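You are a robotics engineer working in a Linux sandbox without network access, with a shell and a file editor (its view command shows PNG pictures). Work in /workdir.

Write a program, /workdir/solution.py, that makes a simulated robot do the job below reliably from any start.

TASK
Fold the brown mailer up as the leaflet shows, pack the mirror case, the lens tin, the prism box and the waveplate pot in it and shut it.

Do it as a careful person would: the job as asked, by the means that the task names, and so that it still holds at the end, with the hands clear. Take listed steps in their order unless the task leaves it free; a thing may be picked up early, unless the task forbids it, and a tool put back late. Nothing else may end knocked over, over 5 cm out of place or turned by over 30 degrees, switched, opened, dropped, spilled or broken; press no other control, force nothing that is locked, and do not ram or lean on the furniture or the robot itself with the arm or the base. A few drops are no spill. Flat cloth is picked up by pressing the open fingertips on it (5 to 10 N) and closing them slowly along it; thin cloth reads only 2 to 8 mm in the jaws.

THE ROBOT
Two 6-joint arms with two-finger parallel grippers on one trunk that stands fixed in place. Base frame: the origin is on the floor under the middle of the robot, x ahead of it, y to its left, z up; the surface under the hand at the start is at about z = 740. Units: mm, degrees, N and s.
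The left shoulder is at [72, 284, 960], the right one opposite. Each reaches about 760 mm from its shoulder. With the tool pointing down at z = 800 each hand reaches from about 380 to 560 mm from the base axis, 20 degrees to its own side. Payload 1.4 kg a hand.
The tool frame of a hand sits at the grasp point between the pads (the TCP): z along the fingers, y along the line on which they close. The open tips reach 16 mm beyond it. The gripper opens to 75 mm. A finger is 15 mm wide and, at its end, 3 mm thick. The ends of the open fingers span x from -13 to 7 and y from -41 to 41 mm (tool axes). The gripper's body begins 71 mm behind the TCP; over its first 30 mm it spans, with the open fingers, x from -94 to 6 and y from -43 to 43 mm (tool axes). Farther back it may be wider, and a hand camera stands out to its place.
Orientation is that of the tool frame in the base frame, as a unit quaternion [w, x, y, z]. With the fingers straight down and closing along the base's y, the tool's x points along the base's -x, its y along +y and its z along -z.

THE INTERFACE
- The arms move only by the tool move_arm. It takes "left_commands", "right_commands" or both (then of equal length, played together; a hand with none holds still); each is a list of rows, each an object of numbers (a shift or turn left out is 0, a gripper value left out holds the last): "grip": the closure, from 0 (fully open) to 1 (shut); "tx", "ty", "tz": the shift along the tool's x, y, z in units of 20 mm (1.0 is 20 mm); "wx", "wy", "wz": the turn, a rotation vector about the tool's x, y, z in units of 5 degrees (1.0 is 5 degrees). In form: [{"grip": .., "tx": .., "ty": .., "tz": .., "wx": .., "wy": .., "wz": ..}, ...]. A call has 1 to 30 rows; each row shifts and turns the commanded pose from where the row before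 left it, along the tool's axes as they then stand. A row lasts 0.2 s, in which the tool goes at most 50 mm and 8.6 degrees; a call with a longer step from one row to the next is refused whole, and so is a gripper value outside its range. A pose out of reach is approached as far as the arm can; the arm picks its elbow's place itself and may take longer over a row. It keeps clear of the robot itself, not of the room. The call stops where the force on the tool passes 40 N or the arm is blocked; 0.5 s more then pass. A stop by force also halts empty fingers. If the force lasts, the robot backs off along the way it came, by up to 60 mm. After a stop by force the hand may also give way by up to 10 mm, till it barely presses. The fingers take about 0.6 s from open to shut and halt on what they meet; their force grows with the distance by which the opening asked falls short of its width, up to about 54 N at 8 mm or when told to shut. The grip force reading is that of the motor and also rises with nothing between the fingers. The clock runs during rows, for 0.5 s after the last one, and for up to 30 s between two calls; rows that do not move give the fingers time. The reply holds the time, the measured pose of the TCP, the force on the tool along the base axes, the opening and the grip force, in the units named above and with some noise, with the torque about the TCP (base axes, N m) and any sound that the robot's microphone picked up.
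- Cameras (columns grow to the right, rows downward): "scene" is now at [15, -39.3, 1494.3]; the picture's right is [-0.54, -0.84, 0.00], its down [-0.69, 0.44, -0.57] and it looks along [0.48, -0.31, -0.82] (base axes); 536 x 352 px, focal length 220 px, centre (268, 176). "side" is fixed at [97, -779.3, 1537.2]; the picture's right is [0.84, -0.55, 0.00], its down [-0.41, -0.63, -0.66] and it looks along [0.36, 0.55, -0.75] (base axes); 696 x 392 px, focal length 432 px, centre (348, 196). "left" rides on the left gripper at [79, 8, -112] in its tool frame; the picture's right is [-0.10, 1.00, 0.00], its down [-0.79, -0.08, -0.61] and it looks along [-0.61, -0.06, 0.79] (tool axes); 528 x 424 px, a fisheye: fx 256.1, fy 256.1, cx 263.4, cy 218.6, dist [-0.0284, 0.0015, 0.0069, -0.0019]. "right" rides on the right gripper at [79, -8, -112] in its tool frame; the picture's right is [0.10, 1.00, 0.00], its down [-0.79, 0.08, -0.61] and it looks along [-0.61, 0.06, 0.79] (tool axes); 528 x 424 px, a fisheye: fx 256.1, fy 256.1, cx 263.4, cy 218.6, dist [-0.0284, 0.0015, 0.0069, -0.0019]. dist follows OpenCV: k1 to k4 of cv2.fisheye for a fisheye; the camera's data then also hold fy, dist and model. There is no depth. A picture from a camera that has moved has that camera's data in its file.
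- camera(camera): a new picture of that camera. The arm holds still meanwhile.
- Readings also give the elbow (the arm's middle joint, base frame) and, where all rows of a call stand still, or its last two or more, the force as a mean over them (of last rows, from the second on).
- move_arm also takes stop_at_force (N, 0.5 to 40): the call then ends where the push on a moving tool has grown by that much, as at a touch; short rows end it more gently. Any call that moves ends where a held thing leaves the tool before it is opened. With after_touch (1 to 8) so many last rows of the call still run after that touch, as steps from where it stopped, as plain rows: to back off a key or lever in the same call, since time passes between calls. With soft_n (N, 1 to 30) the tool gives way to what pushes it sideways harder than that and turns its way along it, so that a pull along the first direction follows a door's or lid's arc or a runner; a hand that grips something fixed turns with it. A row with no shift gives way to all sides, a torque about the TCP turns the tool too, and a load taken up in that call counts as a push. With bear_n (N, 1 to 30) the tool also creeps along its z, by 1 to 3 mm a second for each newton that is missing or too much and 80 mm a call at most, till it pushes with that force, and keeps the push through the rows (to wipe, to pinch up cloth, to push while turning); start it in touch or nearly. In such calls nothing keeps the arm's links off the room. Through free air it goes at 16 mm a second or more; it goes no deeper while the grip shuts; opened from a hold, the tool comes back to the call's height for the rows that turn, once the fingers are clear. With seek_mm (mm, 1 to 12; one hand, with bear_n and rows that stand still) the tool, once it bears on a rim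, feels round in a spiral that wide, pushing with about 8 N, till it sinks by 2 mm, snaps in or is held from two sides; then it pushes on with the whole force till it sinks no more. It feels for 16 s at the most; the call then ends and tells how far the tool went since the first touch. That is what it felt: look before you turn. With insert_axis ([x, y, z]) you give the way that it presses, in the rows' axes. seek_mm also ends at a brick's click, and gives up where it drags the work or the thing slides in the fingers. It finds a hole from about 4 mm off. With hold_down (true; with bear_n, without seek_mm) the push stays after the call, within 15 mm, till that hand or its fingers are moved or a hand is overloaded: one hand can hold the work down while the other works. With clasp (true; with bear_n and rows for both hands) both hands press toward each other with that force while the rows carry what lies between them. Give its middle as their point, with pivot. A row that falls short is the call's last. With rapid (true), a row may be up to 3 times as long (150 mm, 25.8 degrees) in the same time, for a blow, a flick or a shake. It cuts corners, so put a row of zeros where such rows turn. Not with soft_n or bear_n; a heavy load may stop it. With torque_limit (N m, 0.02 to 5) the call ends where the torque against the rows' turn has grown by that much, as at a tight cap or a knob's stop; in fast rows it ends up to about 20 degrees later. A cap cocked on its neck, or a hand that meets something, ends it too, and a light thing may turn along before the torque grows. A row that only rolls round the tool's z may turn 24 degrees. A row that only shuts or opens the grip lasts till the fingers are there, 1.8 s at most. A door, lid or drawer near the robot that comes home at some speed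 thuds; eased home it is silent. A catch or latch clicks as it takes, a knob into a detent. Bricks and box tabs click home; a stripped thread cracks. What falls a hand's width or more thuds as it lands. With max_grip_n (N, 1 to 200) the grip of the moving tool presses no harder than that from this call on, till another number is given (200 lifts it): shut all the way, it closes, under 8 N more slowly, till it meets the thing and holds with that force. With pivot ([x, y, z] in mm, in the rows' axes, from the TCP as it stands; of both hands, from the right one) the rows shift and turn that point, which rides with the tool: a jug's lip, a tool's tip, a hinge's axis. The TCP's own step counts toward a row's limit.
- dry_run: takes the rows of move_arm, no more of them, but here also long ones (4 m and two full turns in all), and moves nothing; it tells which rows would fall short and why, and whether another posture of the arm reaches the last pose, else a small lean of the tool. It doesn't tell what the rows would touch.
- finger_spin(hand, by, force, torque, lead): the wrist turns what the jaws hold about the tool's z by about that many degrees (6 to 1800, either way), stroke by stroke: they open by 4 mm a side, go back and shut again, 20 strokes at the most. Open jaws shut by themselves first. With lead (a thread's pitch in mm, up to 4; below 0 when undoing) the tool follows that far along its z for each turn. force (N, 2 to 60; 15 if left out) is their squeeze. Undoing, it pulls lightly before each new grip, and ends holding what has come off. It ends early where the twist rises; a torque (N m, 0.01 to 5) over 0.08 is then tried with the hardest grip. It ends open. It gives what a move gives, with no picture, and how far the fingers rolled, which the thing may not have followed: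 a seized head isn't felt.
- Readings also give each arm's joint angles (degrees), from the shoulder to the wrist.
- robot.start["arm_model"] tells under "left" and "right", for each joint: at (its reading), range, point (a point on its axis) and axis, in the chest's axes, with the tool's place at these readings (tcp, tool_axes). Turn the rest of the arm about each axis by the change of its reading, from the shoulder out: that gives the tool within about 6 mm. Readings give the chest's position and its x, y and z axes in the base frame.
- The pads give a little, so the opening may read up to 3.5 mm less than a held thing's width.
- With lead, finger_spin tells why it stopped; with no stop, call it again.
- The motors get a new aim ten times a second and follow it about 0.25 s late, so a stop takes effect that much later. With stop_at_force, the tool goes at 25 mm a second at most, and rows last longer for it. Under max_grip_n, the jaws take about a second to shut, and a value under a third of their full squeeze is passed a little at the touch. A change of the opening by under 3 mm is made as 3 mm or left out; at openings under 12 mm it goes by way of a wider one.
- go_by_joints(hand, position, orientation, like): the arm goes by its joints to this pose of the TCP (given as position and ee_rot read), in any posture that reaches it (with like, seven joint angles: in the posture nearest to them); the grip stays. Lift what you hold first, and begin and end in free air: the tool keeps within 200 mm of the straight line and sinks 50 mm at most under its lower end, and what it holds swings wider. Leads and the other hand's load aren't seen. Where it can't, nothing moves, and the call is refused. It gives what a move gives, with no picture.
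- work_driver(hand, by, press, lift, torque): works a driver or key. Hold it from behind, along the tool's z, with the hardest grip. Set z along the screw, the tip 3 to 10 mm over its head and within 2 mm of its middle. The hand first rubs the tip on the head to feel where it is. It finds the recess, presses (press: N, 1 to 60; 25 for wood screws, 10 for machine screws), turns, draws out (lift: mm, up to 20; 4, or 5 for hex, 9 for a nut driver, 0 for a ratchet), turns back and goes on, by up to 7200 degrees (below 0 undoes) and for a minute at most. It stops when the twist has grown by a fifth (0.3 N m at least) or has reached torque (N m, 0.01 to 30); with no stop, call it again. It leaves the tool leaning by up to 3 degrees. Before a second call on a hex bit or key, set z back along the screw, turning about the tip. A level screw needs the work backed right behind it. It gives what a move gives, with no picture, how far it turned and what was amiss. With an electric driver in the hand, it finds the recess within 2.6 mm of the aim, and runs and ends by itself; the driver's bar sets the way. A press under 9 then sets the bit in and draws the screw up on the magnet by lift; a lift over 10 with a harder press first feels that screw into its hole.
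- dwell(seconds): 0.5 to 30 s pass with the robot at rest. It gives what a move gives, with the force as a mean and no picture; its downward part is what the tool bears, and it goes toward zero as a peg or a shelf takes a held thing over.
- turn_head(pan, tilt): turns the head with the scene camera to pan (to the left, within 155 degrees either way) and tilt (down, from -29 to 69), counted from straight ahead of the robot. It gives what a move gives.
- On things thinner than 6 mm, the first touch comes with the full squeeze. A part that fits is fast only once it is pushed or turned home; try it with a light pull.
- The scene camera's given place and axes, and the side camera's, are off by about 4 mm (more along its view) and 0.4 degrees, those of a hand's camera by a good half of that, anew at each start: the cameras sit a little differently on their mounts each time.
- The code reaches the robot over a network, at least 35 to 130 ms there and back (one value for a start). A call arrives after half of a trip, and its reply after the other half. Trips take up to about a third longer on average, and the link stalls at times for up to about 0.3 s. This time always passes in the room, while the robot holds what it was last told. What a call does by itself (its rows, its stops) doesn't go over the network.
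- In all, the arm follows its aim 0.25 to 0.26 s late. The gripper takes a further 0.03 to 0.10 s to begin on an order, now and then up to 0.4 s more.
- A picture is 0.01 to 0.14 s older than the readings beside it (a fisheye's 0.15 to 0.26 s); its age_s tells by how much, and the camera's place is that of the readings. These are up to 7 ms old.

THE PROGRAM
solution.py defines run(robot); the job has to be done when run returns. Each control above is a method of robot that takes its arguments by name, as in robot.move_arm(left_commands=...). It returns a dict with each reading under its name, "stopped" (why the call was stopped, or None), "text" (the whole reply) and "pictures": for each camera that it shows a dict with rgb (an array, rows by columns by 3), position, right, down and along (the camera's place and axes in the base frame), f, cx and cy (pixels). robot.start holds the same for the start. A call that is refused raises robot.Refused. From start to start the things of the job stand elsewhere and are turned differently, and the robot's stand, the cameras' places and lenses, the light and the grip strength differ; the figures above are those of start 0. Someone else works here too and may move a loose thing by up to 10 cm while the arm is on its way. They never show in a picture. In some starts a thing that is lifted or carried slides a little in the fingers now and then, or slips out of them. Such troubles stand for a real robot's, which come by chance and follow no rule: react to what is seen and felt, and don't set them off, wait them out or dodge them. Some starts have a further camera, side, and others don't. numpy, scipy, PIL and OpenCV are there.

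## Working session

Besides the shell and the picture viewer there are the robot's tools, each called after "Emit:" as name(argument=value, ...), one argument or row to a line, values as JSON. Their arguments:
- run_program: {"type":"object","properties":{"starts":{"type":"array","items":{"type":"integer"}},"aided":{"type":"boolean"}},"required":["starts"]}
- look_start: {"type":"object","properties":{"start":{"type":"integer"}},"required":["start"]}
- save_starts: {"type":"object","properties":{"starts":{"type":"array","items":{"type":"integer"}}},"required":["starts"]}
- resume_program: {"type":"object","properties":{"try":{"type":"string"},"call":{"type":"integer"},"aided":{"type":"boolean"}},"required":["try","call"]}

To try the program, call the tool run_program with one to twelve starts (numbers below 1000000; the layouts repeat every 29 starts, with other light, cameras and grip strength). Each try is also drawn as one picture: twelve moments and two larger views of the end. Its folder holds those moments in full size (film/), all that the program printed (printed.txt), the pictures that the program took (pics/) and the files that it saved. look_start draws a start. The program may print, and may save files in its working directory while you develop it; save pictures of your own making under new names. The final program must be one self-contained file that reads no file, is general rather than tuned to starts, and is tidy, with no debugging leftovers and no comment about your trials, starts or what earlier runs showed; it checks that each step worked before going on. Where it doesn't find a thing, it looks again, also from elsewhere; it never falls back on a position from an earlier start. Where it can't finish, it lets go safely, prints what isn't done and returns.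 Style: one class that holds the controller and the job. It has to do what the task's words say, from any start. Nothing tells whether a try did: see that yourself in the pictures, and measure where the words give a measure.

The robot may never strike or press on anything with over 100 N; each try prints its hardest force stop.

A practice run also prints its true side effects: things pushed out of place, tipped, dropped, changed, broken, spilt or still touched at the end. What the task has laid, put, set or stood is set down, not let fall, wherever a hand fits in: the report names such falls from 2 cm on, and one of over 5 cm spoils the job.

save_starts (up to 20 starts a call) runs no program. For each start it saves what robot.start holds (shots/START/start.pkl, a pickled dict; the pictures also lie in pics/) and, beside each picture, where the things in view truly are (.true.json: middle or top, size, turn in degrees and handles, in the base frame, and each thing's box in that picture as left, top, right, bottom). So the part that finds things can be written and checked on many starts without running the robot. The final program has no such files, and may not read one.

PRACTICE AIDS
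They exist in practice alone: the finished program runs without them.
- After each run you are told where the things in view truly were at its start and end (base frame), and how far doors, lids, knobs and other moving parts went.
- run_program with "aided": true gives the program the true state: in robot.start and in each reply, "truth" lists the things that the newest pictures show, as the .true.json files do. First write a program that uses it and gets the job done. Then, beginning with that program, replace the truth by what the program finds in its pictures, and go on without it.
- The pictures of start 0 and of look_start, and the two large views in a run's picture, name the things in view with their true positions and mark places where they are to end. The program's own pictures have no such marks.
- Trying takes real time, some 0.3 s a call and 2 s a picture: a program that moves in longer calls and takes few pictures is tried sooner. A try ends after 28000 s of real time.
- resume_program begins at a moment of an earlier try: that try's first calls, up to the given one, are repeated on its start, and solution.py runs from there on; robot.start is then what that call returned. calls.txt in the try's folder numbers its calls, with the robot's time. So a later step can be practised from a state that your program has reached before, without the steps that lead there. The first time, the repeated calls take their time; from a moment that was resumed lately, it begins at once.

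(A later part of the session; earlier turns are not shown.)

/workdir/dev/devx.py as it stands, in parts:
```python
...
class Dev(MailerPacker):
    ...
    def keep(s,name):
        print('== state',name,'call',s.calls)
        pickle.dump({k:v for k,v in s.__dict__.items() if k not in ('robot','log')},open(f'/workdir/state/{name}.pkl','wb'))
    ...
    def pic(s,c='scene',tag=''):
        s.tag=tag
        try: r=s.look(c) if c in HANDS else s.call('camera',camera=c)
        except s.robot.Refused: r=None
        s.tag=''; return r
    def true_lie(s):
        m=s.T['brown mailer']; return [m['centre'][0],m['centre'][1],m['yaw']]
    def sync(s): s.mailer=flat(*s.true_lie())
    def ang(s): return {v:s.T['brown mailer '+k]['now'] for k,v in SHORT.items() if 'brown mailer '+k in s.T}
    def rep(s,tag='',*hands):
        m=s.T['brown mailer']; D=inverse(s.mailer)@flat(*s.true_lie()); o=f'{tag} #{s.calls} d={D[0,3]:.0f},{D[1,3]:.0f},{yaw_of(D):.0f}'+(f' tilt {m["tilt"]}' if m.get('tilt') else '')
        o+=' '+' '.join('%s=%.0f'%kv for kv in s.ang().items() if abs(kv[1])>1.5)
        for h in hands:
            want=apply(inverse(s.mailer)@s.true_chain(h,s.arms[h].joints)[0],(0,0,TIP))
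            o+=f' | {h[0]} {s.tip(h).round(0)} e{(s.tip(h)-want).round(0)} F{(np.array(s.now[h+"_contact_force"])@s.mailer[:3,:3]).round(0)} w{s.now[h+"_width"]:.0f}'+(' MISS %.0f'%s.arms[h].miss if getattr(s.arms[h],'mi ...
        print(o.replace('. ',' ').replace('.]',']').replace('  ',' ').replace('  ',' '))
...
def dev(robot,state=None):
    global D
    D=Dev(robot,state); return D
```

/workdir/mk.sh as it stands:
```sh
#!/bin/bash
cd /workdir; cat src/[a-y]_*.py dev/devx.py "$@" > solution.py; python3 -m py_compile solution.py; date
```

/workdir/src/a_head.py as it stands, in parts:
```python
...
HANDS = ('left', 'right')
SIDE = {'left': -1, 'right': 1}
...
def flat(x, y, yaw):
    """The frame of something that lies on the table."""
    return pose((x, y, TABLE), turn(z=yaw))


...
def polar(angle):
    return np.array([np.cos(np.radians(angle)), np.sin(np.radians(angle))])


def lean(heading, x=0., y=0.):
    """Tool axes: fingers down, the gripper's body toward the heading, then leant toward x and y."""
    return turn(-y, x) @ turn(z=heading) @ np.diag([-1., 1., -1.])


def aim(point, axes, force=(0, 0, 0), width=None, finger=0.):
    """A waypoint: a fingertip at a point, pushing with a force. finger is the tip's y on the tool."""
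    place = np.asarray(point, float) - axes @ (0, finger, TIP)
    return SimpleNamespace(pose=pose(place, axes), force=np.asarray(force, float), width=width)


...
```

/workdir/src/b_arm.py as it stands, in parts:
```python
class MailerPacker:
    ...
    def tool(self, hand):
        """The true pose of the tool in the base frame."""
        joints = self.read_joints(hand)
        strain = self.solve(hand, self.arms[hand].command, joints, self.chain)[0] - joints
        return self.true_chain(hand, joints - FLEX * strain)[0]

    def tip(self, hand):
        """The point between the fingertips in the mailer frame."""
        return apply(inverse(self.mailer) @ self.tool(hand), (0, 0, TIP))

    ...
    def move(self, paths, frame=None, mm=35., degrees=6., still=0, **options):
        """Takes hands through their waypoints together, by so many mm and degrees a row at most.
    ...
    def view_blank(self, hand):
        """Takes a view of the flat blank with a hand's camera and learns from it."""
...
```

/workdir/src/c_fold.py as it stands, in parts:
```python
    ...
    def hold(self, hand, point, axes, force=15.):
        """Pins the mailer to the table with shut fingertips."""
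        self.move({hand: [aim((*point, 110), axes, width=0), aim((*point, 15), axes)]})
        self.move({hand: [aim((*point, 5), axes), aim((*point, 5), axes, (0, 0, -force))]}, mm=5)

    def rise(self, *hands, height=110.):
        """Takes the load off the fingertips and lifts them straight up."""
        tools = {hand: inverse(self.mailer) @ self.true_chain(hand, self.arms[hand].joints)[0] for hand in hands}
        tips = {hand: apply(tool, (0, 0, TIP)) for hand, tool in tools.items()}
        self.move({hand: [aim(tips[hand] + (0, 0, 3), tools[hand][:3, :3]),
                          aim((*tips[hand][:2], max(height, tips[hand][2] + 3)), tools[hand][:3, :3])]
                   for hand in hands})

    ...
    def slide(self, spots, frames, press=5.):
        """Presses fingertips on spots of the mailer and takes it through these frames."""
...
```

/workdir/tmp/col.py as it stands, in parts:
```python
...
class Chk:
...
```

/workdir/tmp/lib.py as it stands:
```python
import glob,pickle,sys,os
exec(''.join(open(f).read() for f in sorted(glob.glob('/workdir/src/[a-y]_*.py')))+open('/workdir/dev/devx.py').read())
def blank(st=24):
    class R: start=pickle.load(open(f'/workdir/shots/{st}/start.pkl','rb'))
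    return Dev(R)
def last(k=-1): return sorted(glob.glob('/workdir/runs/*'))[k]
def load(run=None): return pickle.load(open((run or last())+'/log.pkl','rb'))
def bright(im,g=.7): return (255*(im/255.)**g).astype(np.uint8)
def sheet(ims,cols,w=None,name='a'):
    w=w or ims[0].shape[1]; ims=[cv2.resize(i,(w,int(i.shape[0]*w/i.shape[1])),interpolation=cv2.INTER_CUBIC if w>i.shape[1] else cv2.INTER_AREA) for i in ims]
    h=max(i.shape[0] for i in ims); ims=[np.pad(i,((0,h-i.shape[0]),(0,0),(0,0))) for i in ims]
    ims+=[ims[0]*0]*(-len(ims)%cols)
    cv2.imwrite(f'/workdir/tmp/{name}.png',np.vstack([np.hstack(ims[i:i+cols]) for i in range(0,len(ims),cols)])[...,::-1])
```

```bash
cd /workdir && ls pics old | head -30; python3 - <<'E'
import json
t=json.load(open('shots/24/pics/000_scene.true.json')) if __import__('os').path.exists('shots/24/pics/000_scene.true.json') else None
import glob; print(glob.glob('shots/24/**',recursive=True))
for x in (t if isinstance(t,list) else t.get('things',t)): print(str(x)[:330])
E
```

```text
old:

pics:
['shots/24/', 'shots/24/start.pkl', 'shots/24/pics', 'shots/24/pics/000_scene.png', 'shots/24/pics/000_left.json', 'shots/24/pics/000_left.png', 'shots/24/pics/000_side.true.json', 'shots/24/pics/000_scene.json', 'shots/24/pics/000_scene.true.json', 'shots/24/pics/000_right.true.json', 'shots/24/pics/000_right.png', 'shots/24/pics/000_left.true.json', 'shots/24/pics/000_side.json', 'shots/24/pics/000_right.json', 'shots/24/pics/000_side.png']
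{'name': 'brown mailer', 'centre': [378.0, -29.0, 741.0], 'size': [216.0, 133.0, 3.0], 'yaw': -79.0, 'tilt': 0, 'foot_top_z': [740.0, 743.0], 'box': [217, 161, 295, 216]}
{'name': 'mirror case', 'centre': [577.0, 299.0, 749.0], 'size': [52.0, 52.0, 18.0], 'yaw': -42.0, 'tilt': 0, 'foot_top_z': [740.0, 758.0], 'box': [139, 135, 157, 155]}
{'name': 'brown mailer inside', 'top': [382.0, -28.0, 743.0], 'size': [172.0, 106.0], 'yaw': -79.0}
{'name': 'lens tin', 'centre': [486.0, 336.0, 749.0], 'size': [48.0, 48.0, 18.0], 'yaw': 67.0, 'tilt': 0, 'foot_top_z': [740.0, 758.0], 'box': [128, 162, 146, 177]}
{'name': 'prism box', 'centre': [292.0, -280.0, 749.0], 'size': [58.0, 40.0, 18.0], 'yaw': 128.0, 'tilt': 0, 'foot_top_z': [740.0, 758.0], 'box': [330, 188, 353, 210]}
{'name': 'waveplate pot', 'centre': [483.0, -475.0, 749.0], 'size': [42.0, 42.0, 18.0], 'yaw': -160.0, 'tilt': 0, 'foot_top_z': [740.0, 758.0], 'box': [374, 134, 389, 147]}
{'name': 'brown mailer left outer wall', 'centre': [351.0, 108.0, 741.0], 'moves': 'turns', 'axis': [0.98, 0.19, 0.0], 'pivot': [357.0, 77.0, 741.0], 'now': 0.0, 'shut_open': [90.0, 0.0], 'box': [196, 178, 227, 223]}
{'name': 'brown mailer left wall top', 'centre': [345.0, 143.0, 741.0], 'moves': 'turns', 'axis': [0.98, 0.19, 0.0], 'pivot': [345.0, 139.0, 741.0], 'now': 0.0, 'shut_open': [90.0, 0.0], 'box': [195, 185, 206, 223]}
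{'name': 'brown mailer right front ear', 'centre': [308.0, -180.0, 741.0], 'handles': [[317.0, -203.0, 741.0]], 'moves': 'turns', 'axis': [-0.98, -0.19, 0.0], 'pivot': [301.0, -151.0, 741.0], 'now': -0.0, 'shut_open': [90.0, 0.0], 'box': [295, 189, 319, 212]}
{'name': 'brown mailer left front ear', 'centre': [257.0, 85.0, 741.0], 'handles': [[257.0, 110.0, 741.0]], 'moves': 'turns', 'axis': [0.98, 0.19, 0.0], 'pivot': [261.0, 55.0, 741.0], 'now': -0.0, 'shut_open': [90.0, 0.0], 'box': [208, 217, 234, 238]}
{'name': 'brown mailer left inner wall', 'centre': [338.0, 176.0, 741.0], 'handles': [[334.0, 199.0, 741.0]], 'moves': 'turns', 'axis': [0.98, 0.19, 0.0], 'pivot': [344.0, 146.0, 741.0], 'now': 0.0, 'shut_open': [90.0, 0.0], 'box': [175, 185, 204, 228]}
{'name': 'brown mailer front wall', 'centre': [282.0, -48.0, 741.0], 'moves': 'turns', 'axis': [-0.19, 0.98, 0.0], 'pivot': [313.0, -42.0, 741.0], 'now': 0.0, 'shut_open': [90.0, 0.0], 'box': [228, 194, 303, 236]}
{'name': 'brown mailer right outer wall', 'centre': [404.0, -167.0, 741.0], 'moves': 'turns', 'axis': [-0.98, -0.19, 0.0], 'pivot': [398.0, -135.0, 741.0], 'now': 0.0, 'shut_open': [90.0, 0.0], 'box': [282, 153, 315, 194]}
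{'name': 'brown mailer right wall top', 'centre': [411.0, -201.0, 741.0], 'moves': 'turns', 'axis': [-0.98, -0.19, 0.0], 'pivot': [410.0, -197.0, 741.0], 'now': 0.0, 'shut_open': [90.0, 0.0], 'box': [299, 154, 316, 187]}
{'name': 'brown mailer left back ear', 'centre': [447.0, 122.0, 741.0], 'handles': [[439.0, 145.0, 741.0]], 'moves': 'turns', 'axis': [0.98, 0.19, 0.0], 'pivot': [455.0, 93.0, 741.0], 'now': 0.0, 'shut_open': [90.0, 0.0], 'box': [195, 165, 217, 182]}
{'name': 'brown mailer right inner wall', 'centre': [417.0, -235.0, 741.0], 'handles': [[422.0, -257.0, 741.0]], 'moves': 'turns', 'axis': [-0.98, -0.19, 0.0], 'pivot': [412.0, -204.0, 741.0], 'now': 0.0, 'shut_open': [90.0, 0.0], 'box': [301, 151, 333, 186]}
```

View /workdir/runs/022_start24/pics/088_side.png

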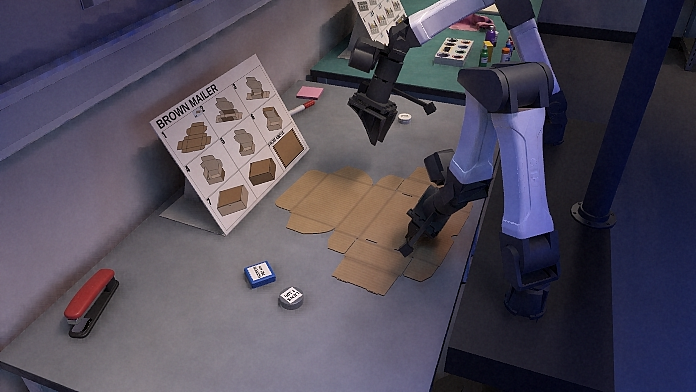

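```bash
cd /workdir
cat > tmp/t.py <<'E'
exec(open('/workdir/tmp/col.py').read())
def fw(a,r,x): return np.r_[x,-66.4-r*polar(a)[0],1.5+r*polar(a)[1]]
for cx in (370,400,430):
    print('cx',cx); c=Chk(cx,0,-90)
    for hd,ly in ((180,-15),(0,-15)):
        for a in (0,45):
            w=36; f=(w/2 if hd==0 else -w/2)
            R=lean(hd,0,ly); f=np.sign(-R[1,1])*w/2
            c(f'hd{hd} a{a}',{'FW':a},right=aim(fw(a,63,50),R,(0,0,0),w,f),left=aim((-20,20,4),lean(90,-30,0),(0,0,0),0))
    c('alt',{},left=aim((0,35,4),lean(90,-25,10),(0,0,0),0))
    c('alt',{},left=aim((-30,0,4),lean(0,-35,0),(0,0,0),0))
E
python3 tmp/t.py
```

```text
cx 370
hd180 a0 | r q[ 63 31 121 20 103 -28] tip-FW:-1 | l q[27 47 98 20 63 30] tip-B:-0 | hands 33
hd180 a45 | r q[ 60 25 117 30 103 -31] tip-FW:-1 | l q[27 47 98 20 63 30] tip-B:-0 | hands 38
hd0 a0 | r q[ 86 59 111 54 145 -116] MISS 66 tip-FW:-1 | l q[27 47 98 20 63 30] tip-B:-0 | hands 61
hd0 a45 | r q[ 83 54 109 64 147 -116] MISS 68 tip-FW:-1 | l q[27 47 98 20 63 30] tip-B:-0 | hands 60
alt | l q[28 60 71 45 63 29] tip-B:-1 | hands 79
alt | l q[ 33 36 115 7 61 -52] tip-B:-1 | hands 53
cx 400
hd180 a0 | r q[ 58 33 118 21 103 -32] tip-FW:-1 | l q[25 51 89 26 63 28] tip-B:-0 | hands 33
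hd180 a45 | r q[ 56 28 113 30 102 -35] tip-FW:-1 | l q[25 51 89 26 63 28] tip-B:-0 | hands 38
hd0 a0 | r q[ 81 64 102 62 149 -116] MISS 69 tip-FW:-1 | l q[25 51 89 26 63 28] tip-B:-0 | hands 61
hd0 a45 | r q[ 78 60 101 72 152 -116] MISS 71 tip-FW:-1 | l q[25 51 89 26 63 28] tip-B:-0 | hands 60
alt | l q[27 67 57 53 63 27] tip-B:-1 | hands 79
alt | l q[ 31 40 108 12 60 -54] tip-B:-1 | hands 53
cx 430
hd180 a0 | r q[ 54 36 113 22 102 -37] tip-FW:-1 | l q[24 57 78 32 63 27] tip-B:-0 | hands 33
hd180 a45 | r q[ 52 31 108 31 102 -39] tip-FW:-1 | l q[24 57 78 32 63 27] tip-B:-0 | hands 38
hd0 a0 | r q[ 76 70 94 72 154 -116] MISS 72 tip-FW:-1 | l q[24 57 78 32 63 27] tip-B:-0 | hands 61
hd0 a45 | r q[ 73 66 94 81 158 -116] MISS 74 tip-FW:-1 | l q[24 57 78 32 63 27] tip-B:-0 | hands 60
alt | l q[25 78 35 65 63 26] tip-B:-1 | hands 79
alt | l q[ 29 44 99 18 60 -56] tip-B:-1 | hands 53
```

```bash
cd /workdir && python3 - <<'E'
exec(open('/workdir/tmp/lib.py').read())
s=blank(24); print(s.arms['right'].limits, s.arms['right'].points, s.arms['right'].axes.round(2), s.arms['right'].zero, s.arms['right'].tool.round(1))
E
cat > dev/e13.py <<'E'
def fw(a,r,x): return np.r_[x,-66.4-r*polar(a)[0],1.5+r*polar(a)[1]]
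def ff(a,N,T): return np.r_[0,N*polar(a)[0]+T*polar(a)[1],-N*polar(a)[1]+T*polar(a)[0]]
def job(robot):
    s=dev(robot,'w24'); s.pic(); h='right'
    a=np.array(s.true_lie()); b=np.array([400,0,-90])
    s.slide({'left':(-200,0),'right':(200,0)},[flat(*(a+(b-a)*t)) for t in np.linspace(0,1,4)]); s.rep('slid')
    s.lies.append(s.true_lie()); s.sync()
    for k in HANDS:
        s.move({k:[aim((SIDE[k]*60,-60,80),lean(90+SIDE[k]*60,0,-5))]},still=3); print(s.view_blank(k)); s.move({k:[aim((SIDE[k]*230,0,130),lean(90))]})
    s.hold('left',(-30,0),lean(0,-35,0),20); s.rep('hold','left'); s.keep('f24')
    w=36; R=lean(180,0,-15); A=lambda p,f=(0,0,0):aim(p,R,f,w,-w/2*np.sign(R[1,1]))
    s.move({h:[A((50,-140,60)),A((50,-138,15))]},still=2)
    for N in (8,12):
        s.move({h:[A((50,-135,2)),A((50,-135,2),(0,0,-3)),A((50,-129,2),(0,4,-3)),A((50,-129,2),(0,N,-1))]},mm=4,still=1); s.rep(f'edge {N}',h,'left')
        for a in (4,8,12,20,30,40,50):
            s.move({h:[A(fw(a,62.6,50),ff(a,N,4*min(1,a/12)))]},mm=5); s.rep('  lift %d'%a,h)
            if a>4 and s.ang()['FW']<a/3: break
        else: break
        s.move({h:[A((50,-140,25))]})
    s.pic('side')
    s.move({h:[A(fw(a,62.6,50),ff(a,3,T)) for a,T in ((45,3),(35,1.5),(25,0))]+[A(fw(25,85,50))]},mm=8); s.rep('down',h); s.keep('g24')
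E
./mk.sh dev/e13.py
```

```text
[[-148.  173.]
 [ -88.  118.]
 [   2.  175.]
 [ -88.   88.]
 [   2.  178.]
 [-118.  118.]] [[  60.  -300.1  919.2]
 [  77.1 -289.8  960.1]
 [ 137.5 -253.5 1214.5]
 [ 353.1 -124.1 1194.3]
 [ 387.7 -103.3 1120.8]
 [ 354.  -123.2 1085. ]] [[ 0.   0.   1. ]
 [-0.5  0.9  0. ]
 [-0.5  0.9  0. ]
 [-0.5  0.9  0. ]
 [-0.9 -0.5 -0. ]
 [ 0.   0.  -1. ]] [31.  15.5 92.9 71.  89.5 31. ] [[  -1.    -0.     0.   310.7]
 [  -0.     1.     0.  -121.4]
 [  -0.     0.    -1.   953.8]
 [   0.     0.     0.     1. ]]
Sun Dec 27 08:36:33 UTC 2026
```

Emit:
resume_program(
  try="runs/014_start24",
  call=30,
  aided=true,
)

```text
start 24: the program ran to its end; ended at 103 s after 25 calls; force stops 1, the hardest at 40 N; side effects: wj mailer is still touched; picture: runs/023_start24/film.png
truly, at the start (base frame, mm): brown mailer middle [378.0, -29.0, 741.0], turned -79.0 degrees; mirror case middle [577.0, 299.0, 749.0], turned -42.0 degrees; brown mailer inside top [382.0, -28.0, 743.0], turned -79.0 degrees; lens tin middle [486.0, 336.0, 749.0], turned 67.0 degrees; prism box middle [292.0, -280.0, 749.0], turned 128.0 degrees; waveplate pot middle [483.0, -475.0, 749.0], turned -160.0 degrees; brown mailer left outer wall middle [351.0, 108.0, 741.0], turned to 0.0 degrees (shut 90.0, open 0.0); brown mailer left wall top middle [345.0, 143.0, 741.0], turned to 0.0 degrees (shut 90.0, open 0.0); brown mailer right front ear middle [308.0, -180.0, 741.0], turned to -0.0 degrees (shut 90.0, open 0.0); brown mailer left front ear middle [257.0, 85.0, 741.0], turned to -0.0 degrees (shut 90.0, open 0.0); brown mailer left inner wall middle [338.0, 176.0, 741.0], turned to 0.0 degrees (shut 90.0, open 0.0); brown mailer front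 wall middle [282.0, -48.0, 741.0], turned to 0.0 degrees (shut 90.0, open 0.0); brown mailer right outer wall middle [404.0, -167.0, 741.0], turned to 0.0 degrees (shut 90.0, open 0.0); brown mailer right wall top middle [411.0, -201.0, 741.0], turned to 0.0 degrees (shut 90.0, open 0.0); brown mailer left back ear middle [447.0, 122.0, 741.0], turned to 0.0 degrees (shut 90.0, open 0.0); brown mailer right inner wall middle [417.0, -235.0, 741.0], turned to 0.0 degrees (shut 90.0, open 0.0)
truly, at the end (base frame, mm): brown mailer middle [415.0, 5.0, 742.0], turned -83.0 degrees; mirror case middle [577.0, 299.0, 749.0], turned -42.0 degrees; brown mailer inside top [419.0, 5.0, 743.0], turned -83.0 degrees; lens tin middle [486.0, 336.0, 749.0], turned 67.0 degrees; prism box middle [292.0, -280.0, 749.0], turned 128.0 degrees; brown mailer front wall middle [318.0, -7.0, 742.0], turned to 0.0 degrees (shut 90.0, open 0.0); brown mailer left outer wall middle [398.0, 144.0, 742.0], turned to 0.1 degrees (shut 90.0, open 0.0); brown mailer right front ear middle [335.0, -141.0, 742.0], turned to 0.0 degrees (shut 90.0, open 0.0); brown mailer back wall middle [512.0, 16.0, 742.0], turned to -0.0 degrees (shut 90.0, open 0.0); brown mailer left front ear middle [303.0, 127.0, 742.0], turned to 0.0 degrees (shut 90.0, open 0.0); brown mailer left wall top middle [394.0, 178.0, 742.0], turned to -0.1 degrees (shut 90.0, open 0.0); brown mailer left back ear middle [495.0, 150.0, 742.0], turned to 0.0 degrees (shut 90.0, open 0.0); brown mailer left inner wall middle [390.0, 212.0, 742.0], turned to 0.1 degrees (shut 90.0, open 0.0); brown mailer right outer wall middle [432.0, -134.0, 742.0], turned to 0.0 degrees (shut 90.0, open 0.0); brown mailer right wall top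 middle [436.0, -169.0, 742.0], turned to -0.1 degrees (shut 90.0, open 0.0); brown mailer right back ear middle [527.0, -118.0, 742.0], turned to 0.0 degrees (shut 90.0, open 0.0)
truly, parts that move: brown mailer left outer wall turns from 90 (shut) to 0 (open) degrees: 0 at the start, 0 to 0.1 on the way, 0.1 at the end; brown mailer left wall top turns from 90 (shut) to 0 (open) degrees: 0 at the start, -0.1 to 0 on the way, -0.1 at the end; brown mailer right front ear turns from 90 (shut) to 0 (open) degrees: -0 at the start, -0 to -0 on the way, 0 at the end; brown mailer left front ear turns from 90 (shut) to 0 (open) degrees: -0 at the start, -0 to -0 on the way, 0 at the end; brown mailer left inner wall turns from 90 (shut) to 0 (open) degrees: 0 at the start, 0 to 0.1 on the way, 0.1 at the end; brown mailer front wall turns from 90 (shut) to 0 (open) degrees: 0 at the start, 0 to 3.5 on the way, 0 at the end; brown mailer right outer wall turns from 90 (shut) to 0 (open) degrees: 0 at the start, 0 to 0.1 on the way, 0 at the end; brown mailer right wall top turns from 90 (shut) to 0 (open) degrees: 0 at the start, -0.1 to 0 on the way, -0.1 at the end
slid #35 d=-0,-7,3 
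True
True
hold #43 d=0,0,1 | l [-28 -2 8] e[ 2 -2 3] F[-1 -0 24] w0
== state f24 call 43
edge 8 #45 d=0,1,1 | r [ 54 -112 8] e[ 4 -0 1] F[ 2 -8 3] w37 | l [-28 -2 8] e[ 2 -2 3] F[-1 -1 24] w0
 lift 4 #46 d=0,1,1 | r [ 55 -112 8] e[ 5 -0 -2] F[ 1 -8 -2] w37
 lift 8 #47 d=0,1,1 FW=4 | r [ 55 -112 11] e[ 5 -1 -4] F[ 2 -7 -2] w37
   >> 48 stopped in row 1 (left hand): the force on the tool passed its limit at 40 N (the readings are from after the stop); the commanded pose is now the measured one
 lift 12 #48 d=0,3,2 | r [ 50 -106 20] e[0 0 0] F[-0 -0 1] w36
edge 12 #50 d=-4,22,5 | r [ 35 -45 32] e[-15 67 25] F[-0 -1 -0] w36 | l [-24 8 15] e[ 6 8 10] F[ 1 -1 1] w0
 lift 4 #51 d=-4,22,5 | r [ 35 -43 38] e[-15 69 27] F[ 0 -1 -2] w36
 lift 8 #52 d=-4,22,5 | r [ 36 -44 41] e[-14 67 26] F[-0 -1 -2] w36
down #55 d=-4,22,5 | r [ 54 -124 39] e[ 4 2 -3] F[-1 1 -0] w36
== state g24 call 55
```

```bash
cd /workdir && python3 - <<'E'
exec(open('/workdir/tmp/lib.py').read())
L=load()
for e in L:
    if 42<=e['call']<=49:
        n=e['now']; print(e['call'],e['name'],n['clock'],n['left_position'],n['left_contact_force'],n['left_torque'],n['left_finger_force'],n['left_width'],e['cmd']['left'][:3,3].round(1))
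    if e['call']==48: print(e['reply']['text'])
E
grep -l "passed its limit" runs/*/printed.txt; grep -h -B2 "passed its limit" runs/0{15,16,17,18,19,20,21}*/printed.txt | cut -c1-200
```

```text
42 move_arm 80.0 [387.0, 34.0, 772.2] [-0.6, 0.2, 1.5] [-0.02, 0.03, 0.0] 42.0 0.0 [385.6  35.1 766. ]
43 move_arm 82.5 [381.1, 39.0, 756.2] [-0.2, 0.7, 23.7] [-0.12, -0.03, -0.04] 41.7 0.0 [318.8 100.5 696.1]
44 move_arm 87.2 [380.8, 38.8, 756.1] [-0.6, 0.8, 24.2] [-0.05, -0.06, -0.02] 42.0 0.0 [318.8 100.5 696.1]
45 move_arm 89.8 [381.2, 38.9, 756.0] [-1.0, 0.7, 23.5] [-0.08, -0.02, -0.04] 42.2 0.0 [318.8 100.5 696.1]
46 move_arm 90.7 [381.2, 38.9, 756.1] [-1.1, 2.0, 24.7] [-0.06, -0.04, 0.01] 42.4 0.0 [318.8 100.5 696.1]
47 move_arm 91.6 [381.2, 38.9, 756.1] [-0.6, 2.1, 24.0] [-0.12, -0.04, -0.04] 42.1 0.0 [318.8 100.5 696.1]
48 move_arm 92.6 [387.2, 32.9, 762.7] [-0.4, 1.4, 0.9] [-0.08, -0.05, 0.0] 0.1 0.0 [318.8 100.5 696.1]
clock: 92.6
left_position: [387.2, 32.9, 762.7]
left_ee_rot: [0.224, 0.649, 0.693, -0.219]
left_contact_force: [-0.4, 1.4, 0.9]
left_torque: [-0.08, -0.05, 0.0]
left_width: 0.0
left_finger_force: 0.1
left_joint angles: [32.0, 36.9, 0.0, 112.5, 7.8, 60.7, -48.1]
left_elbow: [211.1, 205.1, 1171.2]
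right_position: [277.9, -50.3, 775.0]
right_ee_rot: [-0.122, 0.706, -0.694, 0.078]
right_contact_force: [-0.2, 0.0, 0.7]
right_torque: [0.01, 0.01, -0.03]
right_width: 36.0
right_finger_force: 0.1
right_joint angles: [59.0, 27.7, 0.0, 122.9, 17.6, 101.8, -33.3]
right_elbow: [134.1, -178.0, 1194.0]
right joints allow a turn about the tool's z of: [60.0, -50.0]
chest position: [0.0, 0.0, 960.1]
chest axes: [[1.0, 0.0, 0.0], [0.0, 1.0, 0.0], [0.0, 0.0, 1.0]]
head pan, tilt: [-8.2, 62.0]
stops so far: 1, the hardest at 40 N
stopped in row 1 (left hand): the force on the tool passed its limit at 40 N (the readings are from after the stop); the commanded pose is now the measured one
49 move_arm 93.5 [386.6, 34.6, 762.3] [0.9, -1.1, 2.5] [-0.01, 0.0, -0.03] 0.1 0.0 [318.8 100.5 696.1]
runs/016_start24/printed.txt
runs/018_start24/printed.txt
runs/023_start24/printed.txt
N12 w0 0 30 #58 d=-17,19,-0 | r [-19 28 5] e[-28 39 -3] F[ 11 -14 22] w0 MISS 20
   >> 59 stops so far: 1, the hardest at 40 N
   >> 59 stopped in row 2 (right hand): the force on the tool passed its limit at 40 N (the readings are from after the stop); the commanded pose is now the measured one
--
   >> 34 stopped in row 3 (left hand): the force on the tool passed its limit at 40 N (the readings are from after the stop); the commanded pose is now the measured one
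```

View /workdir/runs/023_start24/film.png

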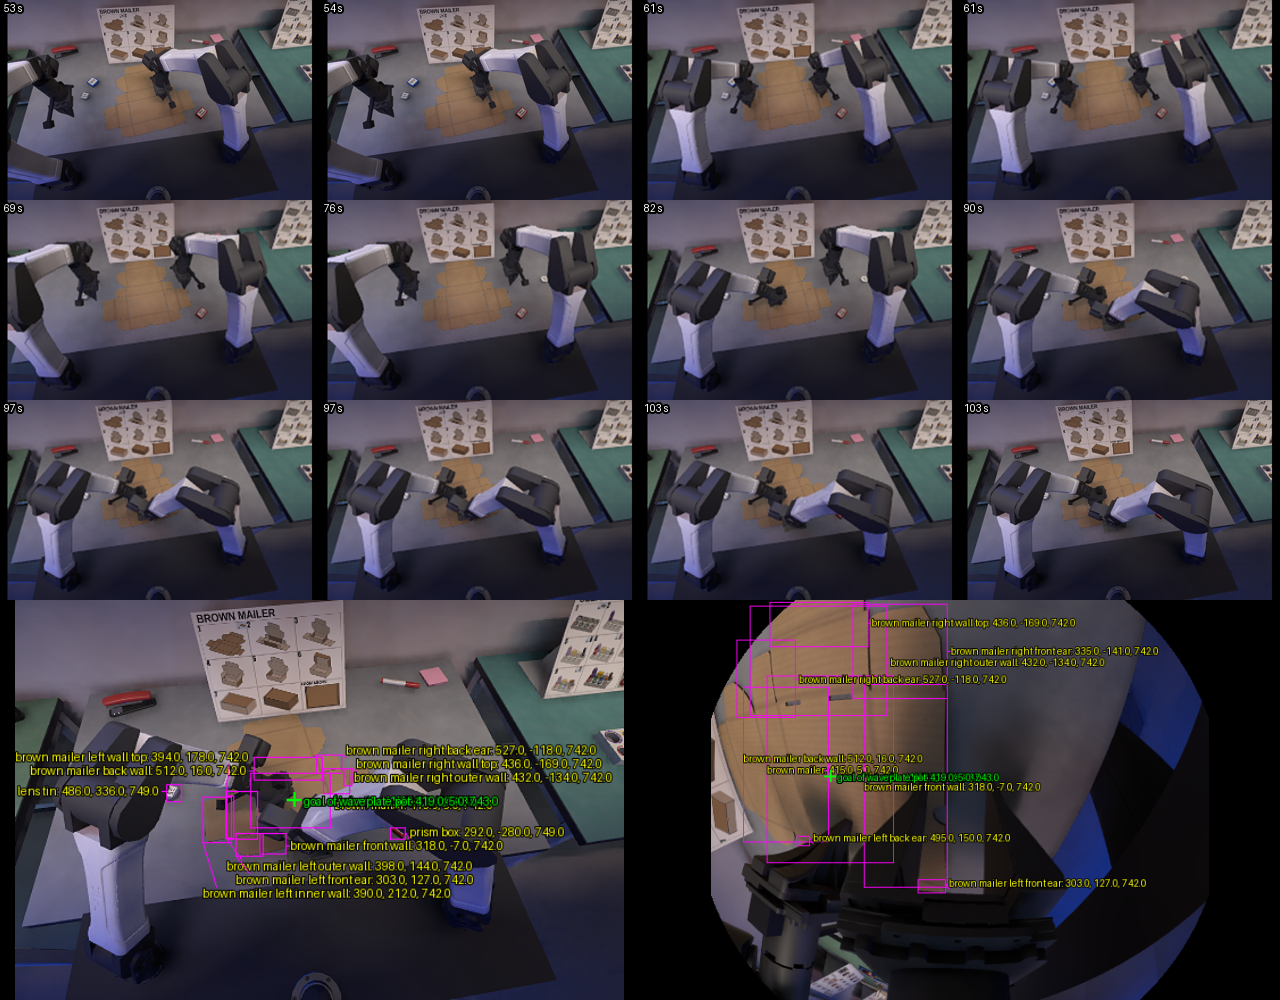

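```bash
cd /workdir && cat > dev/e14.py <<'E'
def job(robot):
    s=dev(robot,'f24'); h='right'
    s.rise('left',height=30); s.hold('left',(-10,45),lean(0,-30,15),17); s.rep('hold','left')
    for w,ly,N in ((36,-15,5),(36,-15,9),(36,-3,9),(0,-28,9)):
        R=lean(180,0,ly); A=lambda p,f=(0,0,0):aim(p,R,f,w,-w/2*np.sign(R[1,1]))
        s.move({h:[A((45,-140,35)),A((45,-138,15))]})
        s.move({h:[A((45,-135,2)),A((45,-135,2),(0,0,-3)),A((45,-129,2),(0,4,-3)),A((45,-129,2),(0,N,-2))]},mm=4,still=1); s.rep(f'edge {w} {ly} {N}',h)
        p0=s.tip(h)
        for i,T in enumerate(np.arange(0,9,.75)):
            s.move({h:[A((45,-129,2+T),(0,N,T))]},mm=5); a=s.ang()['FW']; d=s.tip(h)-p0
            print(f'   T{T:.1f} FW {a:.1f} edge dz {62.6*np.sin(np.radians(a)):.1f} tip dy {d[1]:.1f} dz {d[2]:.1f} F',(np.array(s.now[h+"_contact_force"])@s.mailer[:3,:3]).round(1))
            if d[1]>10 or a>14: break
        s.move({h:[A((45,-129,2+T),(0,1,0)),A((45,-140,30))]})
E
./mk.sh dev/e14.py
```

```text
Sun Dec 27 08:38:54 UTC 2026
```

Emit:
resume_program(
  try="runs/023_start24",
  call=43,
  aided=true,
)

```text
start 24: the program ran to its end; ended at 146 s after 52 calls; force stops 1, the hardest at 40 N; side effects: wj mailer is still touched; picture: runs/024_start24/film.png
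truly, at the start (base frame, mm): brown mailer middle [378.0, -29.0, 741.0], turned -79.0 degrees; mirror case middle [577.0, 299.0, 749.0], turned -42.0 degrees; brown mailer inside top [382.0, -28.0, 743.0], turned -79.0 degrees; lens tin middle [486.0, 336.0, 749.0], turned 67.0 degrees; prism box middle [292.0, -280.0, 749.0], turned 128.0 degrees; waveplate pot middle [483.0, -475.0, 749.0], turned -160.0 degrees; brown mailer left outer wall middle [351.0, 108.0, 741.0], turned to 0.0 degrees (shut 90.0, open 0.0); brown mailer left wall top middle [345.0, 143.0, 741.0], turned to 0.0 degrees (shut 90.0, open 0.0); brown mailer right front ear middle [308.0, -180.0, 741.0], turned to -0.0 degrees (shut 90.0, open 0.0); brown mailer left front ear middle [257.0, 85.0, 741.0], turned to -0.0 degrees (shut 90.0, open 0.0); brown mailer left inner wall middle [338.0, 176.0, 741.0], turned to 0.0 degrees (shut 90.0, open 0.0); brown mailer front wall middle [282.0, -48.0, 741.0], turned to 0.0 degrees (shut 90.0, open 0.0); brown mailer right outer wall middle [404.0, -167.0, 741.0], turned to 0.0 degrees (shut 90.0, open 0.0); brown mailer right wall top middle [411.0, -201.0, 741.0], turned to 0.0 degrees (shut 90.0, open 0.0); brown mailer left back ear middle [447.0, 122.0, 741.0], turned to 0.0 degrees (shut 90.0, open 0.0); brown mailer right inner wall middle [417.0, -235.0, 741.0], turned to 0.0 degrees (shut 90.0, open 0.0)
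truly, at the end (base frame, mm): brown mailer middle [402.0, -1.0, 742.0], turned -85.0 degrees; mirror case middle [577.0, 299.0, 749.0], turned -42.0 degrees; brown mailer inside top [406.0, -1.0, 743.0], turned -85.0 degrees; lens tin middle [486.0, 336.0, 749.0], turned 67.0 degrees; prism box middle [292.0, -280.0, 749.0], turned 128.0 degrees; waveplate pot middle [483.0, -475.0, 749.0], turned -160.0 degrees; brown mailer back wall middle [499.0, 7.0, 742.0], turned to 0.0 degrees (shut 90.0, open 0.0); brown mailer front wall middle [304.0, -10.0, 742.0], turned to -0.1 degrees (shut 90.0, open 0.0); brown mailer right front ear middle [317.0, -144.0, 742.0], turned to 0.0 degrees (shut 90.0, open 0.0); brown mailer left back ear middle [486.0, 142.0, 742.0], turned to 0.0 degrees (shut 90.0, open 0.0); brown mailer left outer wall middle [389.0, 138.0, 742.0], turned to 0.1 degrees (shut 90.0, open 0.0); brown mailer lid middle [595.0, 16.0, 742.0], turned to -0.0 degrees (shut 90.0, open 0.0); brown mailer right back ear middle [510.0, -127.0, 742.0], turned to 0.0 degrees (shut 90.0, open 0.0); brown mailer right outer wall middle [414.0, -141.0, 742.0], turned to 0.1 degrees (shut 90.0, open 0.0); brown mailer left wall top middle [386.0, 173.0, 742.0], turned to -0.1 degrees (shut 90.0, open 0.0); brown mailer left lid wing middle [586.0, 136.0, 742.0], turned to 0.1 degrees (shut 90.0, open 0.0)
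truly, parts that move: brown mailer left outer wall turns from 90 (shut) to 0 (open) degrees: 0 at the start, 0 to 0.2 on the way, 0.1 at the end; brown mailer left wall top turns from 90 (shut) to 0 (open) degrees: 0 at the start, -0.1 to 0 on the way, -0.1 at the end; brown mailer right front ear turns from 90 (shut) to 0 (open) degrees: -0 at the start, -0 to -0 on the way, 0 at the end; brown mailer left front ear turns from 90 (shut) to 0 (open) degrees: -0 at the start, -0 to -0 on the way, 0 at the end; brown mailer left inner wall turns from 90 (shut) to 0 (open) degrees: 0 at the start, 0 to 0.1 on the way, 0.1 at the end; brown mailer front wall turns from 90 (shut) to 0 (open) degrees: 0 at the start, -0.1 to 11.5 on the way, -0.1 at the end; brown mailer right outer wall turns from 90 (shut) to 0 (open) degrees: 0 at the start, 0 to 0.2 on the way, 0.1 at the end; brown mailer right wall top turns from 90 (shut) to 0 (open) degrees: 0 at the start, -0.1 to 0 on the way, -0.1 at the end
]
   T6.8 FW 8.2 edge dz 8.9 tip dy 0.4 dz 8.8 F [-0.2 -5.3 -3.1]
   T7.5 FW 9.9 edge dz 10.8 tip dy 0.4 dz 10.7 F [ 0.7 -5.9 -2.5]
   T8.2 FW -0.0 edge dz -0.0 tip dy 8.0 dz 14.9 F [ 0.5 -1.1 -3.2]
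edge 36 -15 9 #63 d=0,1,1 | r [ 48 -112 8] e[3 0 2] F[-0 -9 4] w37
   T0.0 FW -0.0 edge dz -0.0 tip dy -0.3 dz -0.1 F [ 0.4 -9.   1.6]
   T0.8 FW 0.0 edge dz 0.0 tip dy -0.2 dz -0.3 F [ 1.5 -7.9 -2.1]
   T1.5 FW 0.2 edge dz 0.2 tip dy 0.8 dz -0.5 F [ 1.8 -9.1 -0.8]
   T2.2 FW 1.1 edge dz 1.2 tip dy 1.5 dz 0.9 F [-0.1 -7.8 -2.7]
   T3.0 FW 2.2 edge dz 2.4 tip dy 2.2 dz 2.0 F [ 1.8 -7.9 -2. ]
   T3.8 FW 4.3 edge dz 4.7 tip dy 4.7 dz 4.7 F [ 0.7 -9.  -2.4]
   T4.5 FW 5.9 edge dz 6.4 tip dy 5.0 dz 6.5 F [ 0.2 -7.2 -2.2]
   T5.2 FW 8.0 edge dz 8.7 tip dy 5.3 dz 8.7 F [ 1.7 -8.1 -3. ]
   T6.0 FW 9.0 edge dz 9.8 tip dy 7.2 dz 10.4 F [ 0.1 -8.3 -3.3]
   T6.8 FW 9.4 edge dz 10.2 tip dy 7.5 dz 10.9 F [ 2.2 -6.7 -2.7]
   T7.5 FW -0.0 edge dz -0.0 tip dy 65.0 dz 50.6 F [-2.1  2.1 -1. ]
edge 36 -3 9 #77 d=1,8,3 | r [ 47 -103 4] e[2 8 1] F[ 2 -9 3] w37
   T0.0 FW 0.1 edge dz 0.1 tip dy -0.0 dz 0.0 F [ 1.2 -8.2  0.5]
   T0.8 FW 0.1 edge dz 0.1 tip dy 0.2 dz -0.2 F [ 1.5 -9.  -0.1]
   T1.5 FW 0.2 edge dz 0.2 tip dy 0.2 dz -0.1 F [ 0.4 -8.2 -2.2]
   T2.2 FW 1.6 edge dz 1.7 tip dy -0.0 dz 1.4 F [ 2.  -7.  -1.6]
   T3.0 FW 2.9 edge dz 3.2 tip dy 0.1 dz 2.8 F [ 1.4 -8.  -1.7]
   T3.8 FW 4.0 edge dz 4.4 tip dy 0.2 dz 4.2 F [ 1.7 -7.5 -2.7]
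   T4.5 FW 5.6 edge dz 6.1 tip dy 0.4 dz 5.9 F [ 1.3 -7.8 -2.1]
   T5.2 FW 7.0 edge dz 7.6 tip dy 0.9 dz 7.8 F [ 0.7 -7.6 -3.3]
   T6.0 FW 8.6 edge dz 9.4 tip dy 1.1 dz 9.3 F [ 1.4 -8.2 -3. ]
   T6.8 FW 10.7 edge dz 11.6 tip dy 1.5 dz 12.2 F [ 1.  -7.2 -3.6]
   T7.5 FW 11.5 edge dz 12.5 tip dy 1.7 dz 13.3 F [ 0.4 -7.7 -3.7]
   T8.2 FW 0.0 edge dz 0.0 tip dy 20.8 dz 18.9 F [ 0.5  0.1 -3.6]
   >> 92 right hand out of reach, approached as far as the arm can: row 5 (row 5: the arm would meet the robot's body; short by 7.0 mm and 1.0 degrees)
edge 0 -28 9 #92 d=1,9,3 | r [ 47 -136 3] e[0 0 0] F[ 0 -3 6] w0
   >> 93 stopped in row 3 (right hand): the force on the tool passed its limit at 40 N (the readings are from after the stop); the commanded pose is now the measured one
   T0.0 FW 0.0 edge dz 0.0 tip dy 9.2 dz 3.1 F [-0.7  0.6  1. ]
   T0.8 FW 0.0 edge dz 0.0 tip dy 40.3 dz 17.0 F [ 0.6 -1.7  1.1]
   >> 95 right hand out of reach, approached as far as the arm can: row 4 (row 4: the arm would meet the robot's body; short by 15.0 mm and 0.0 degrees)
```

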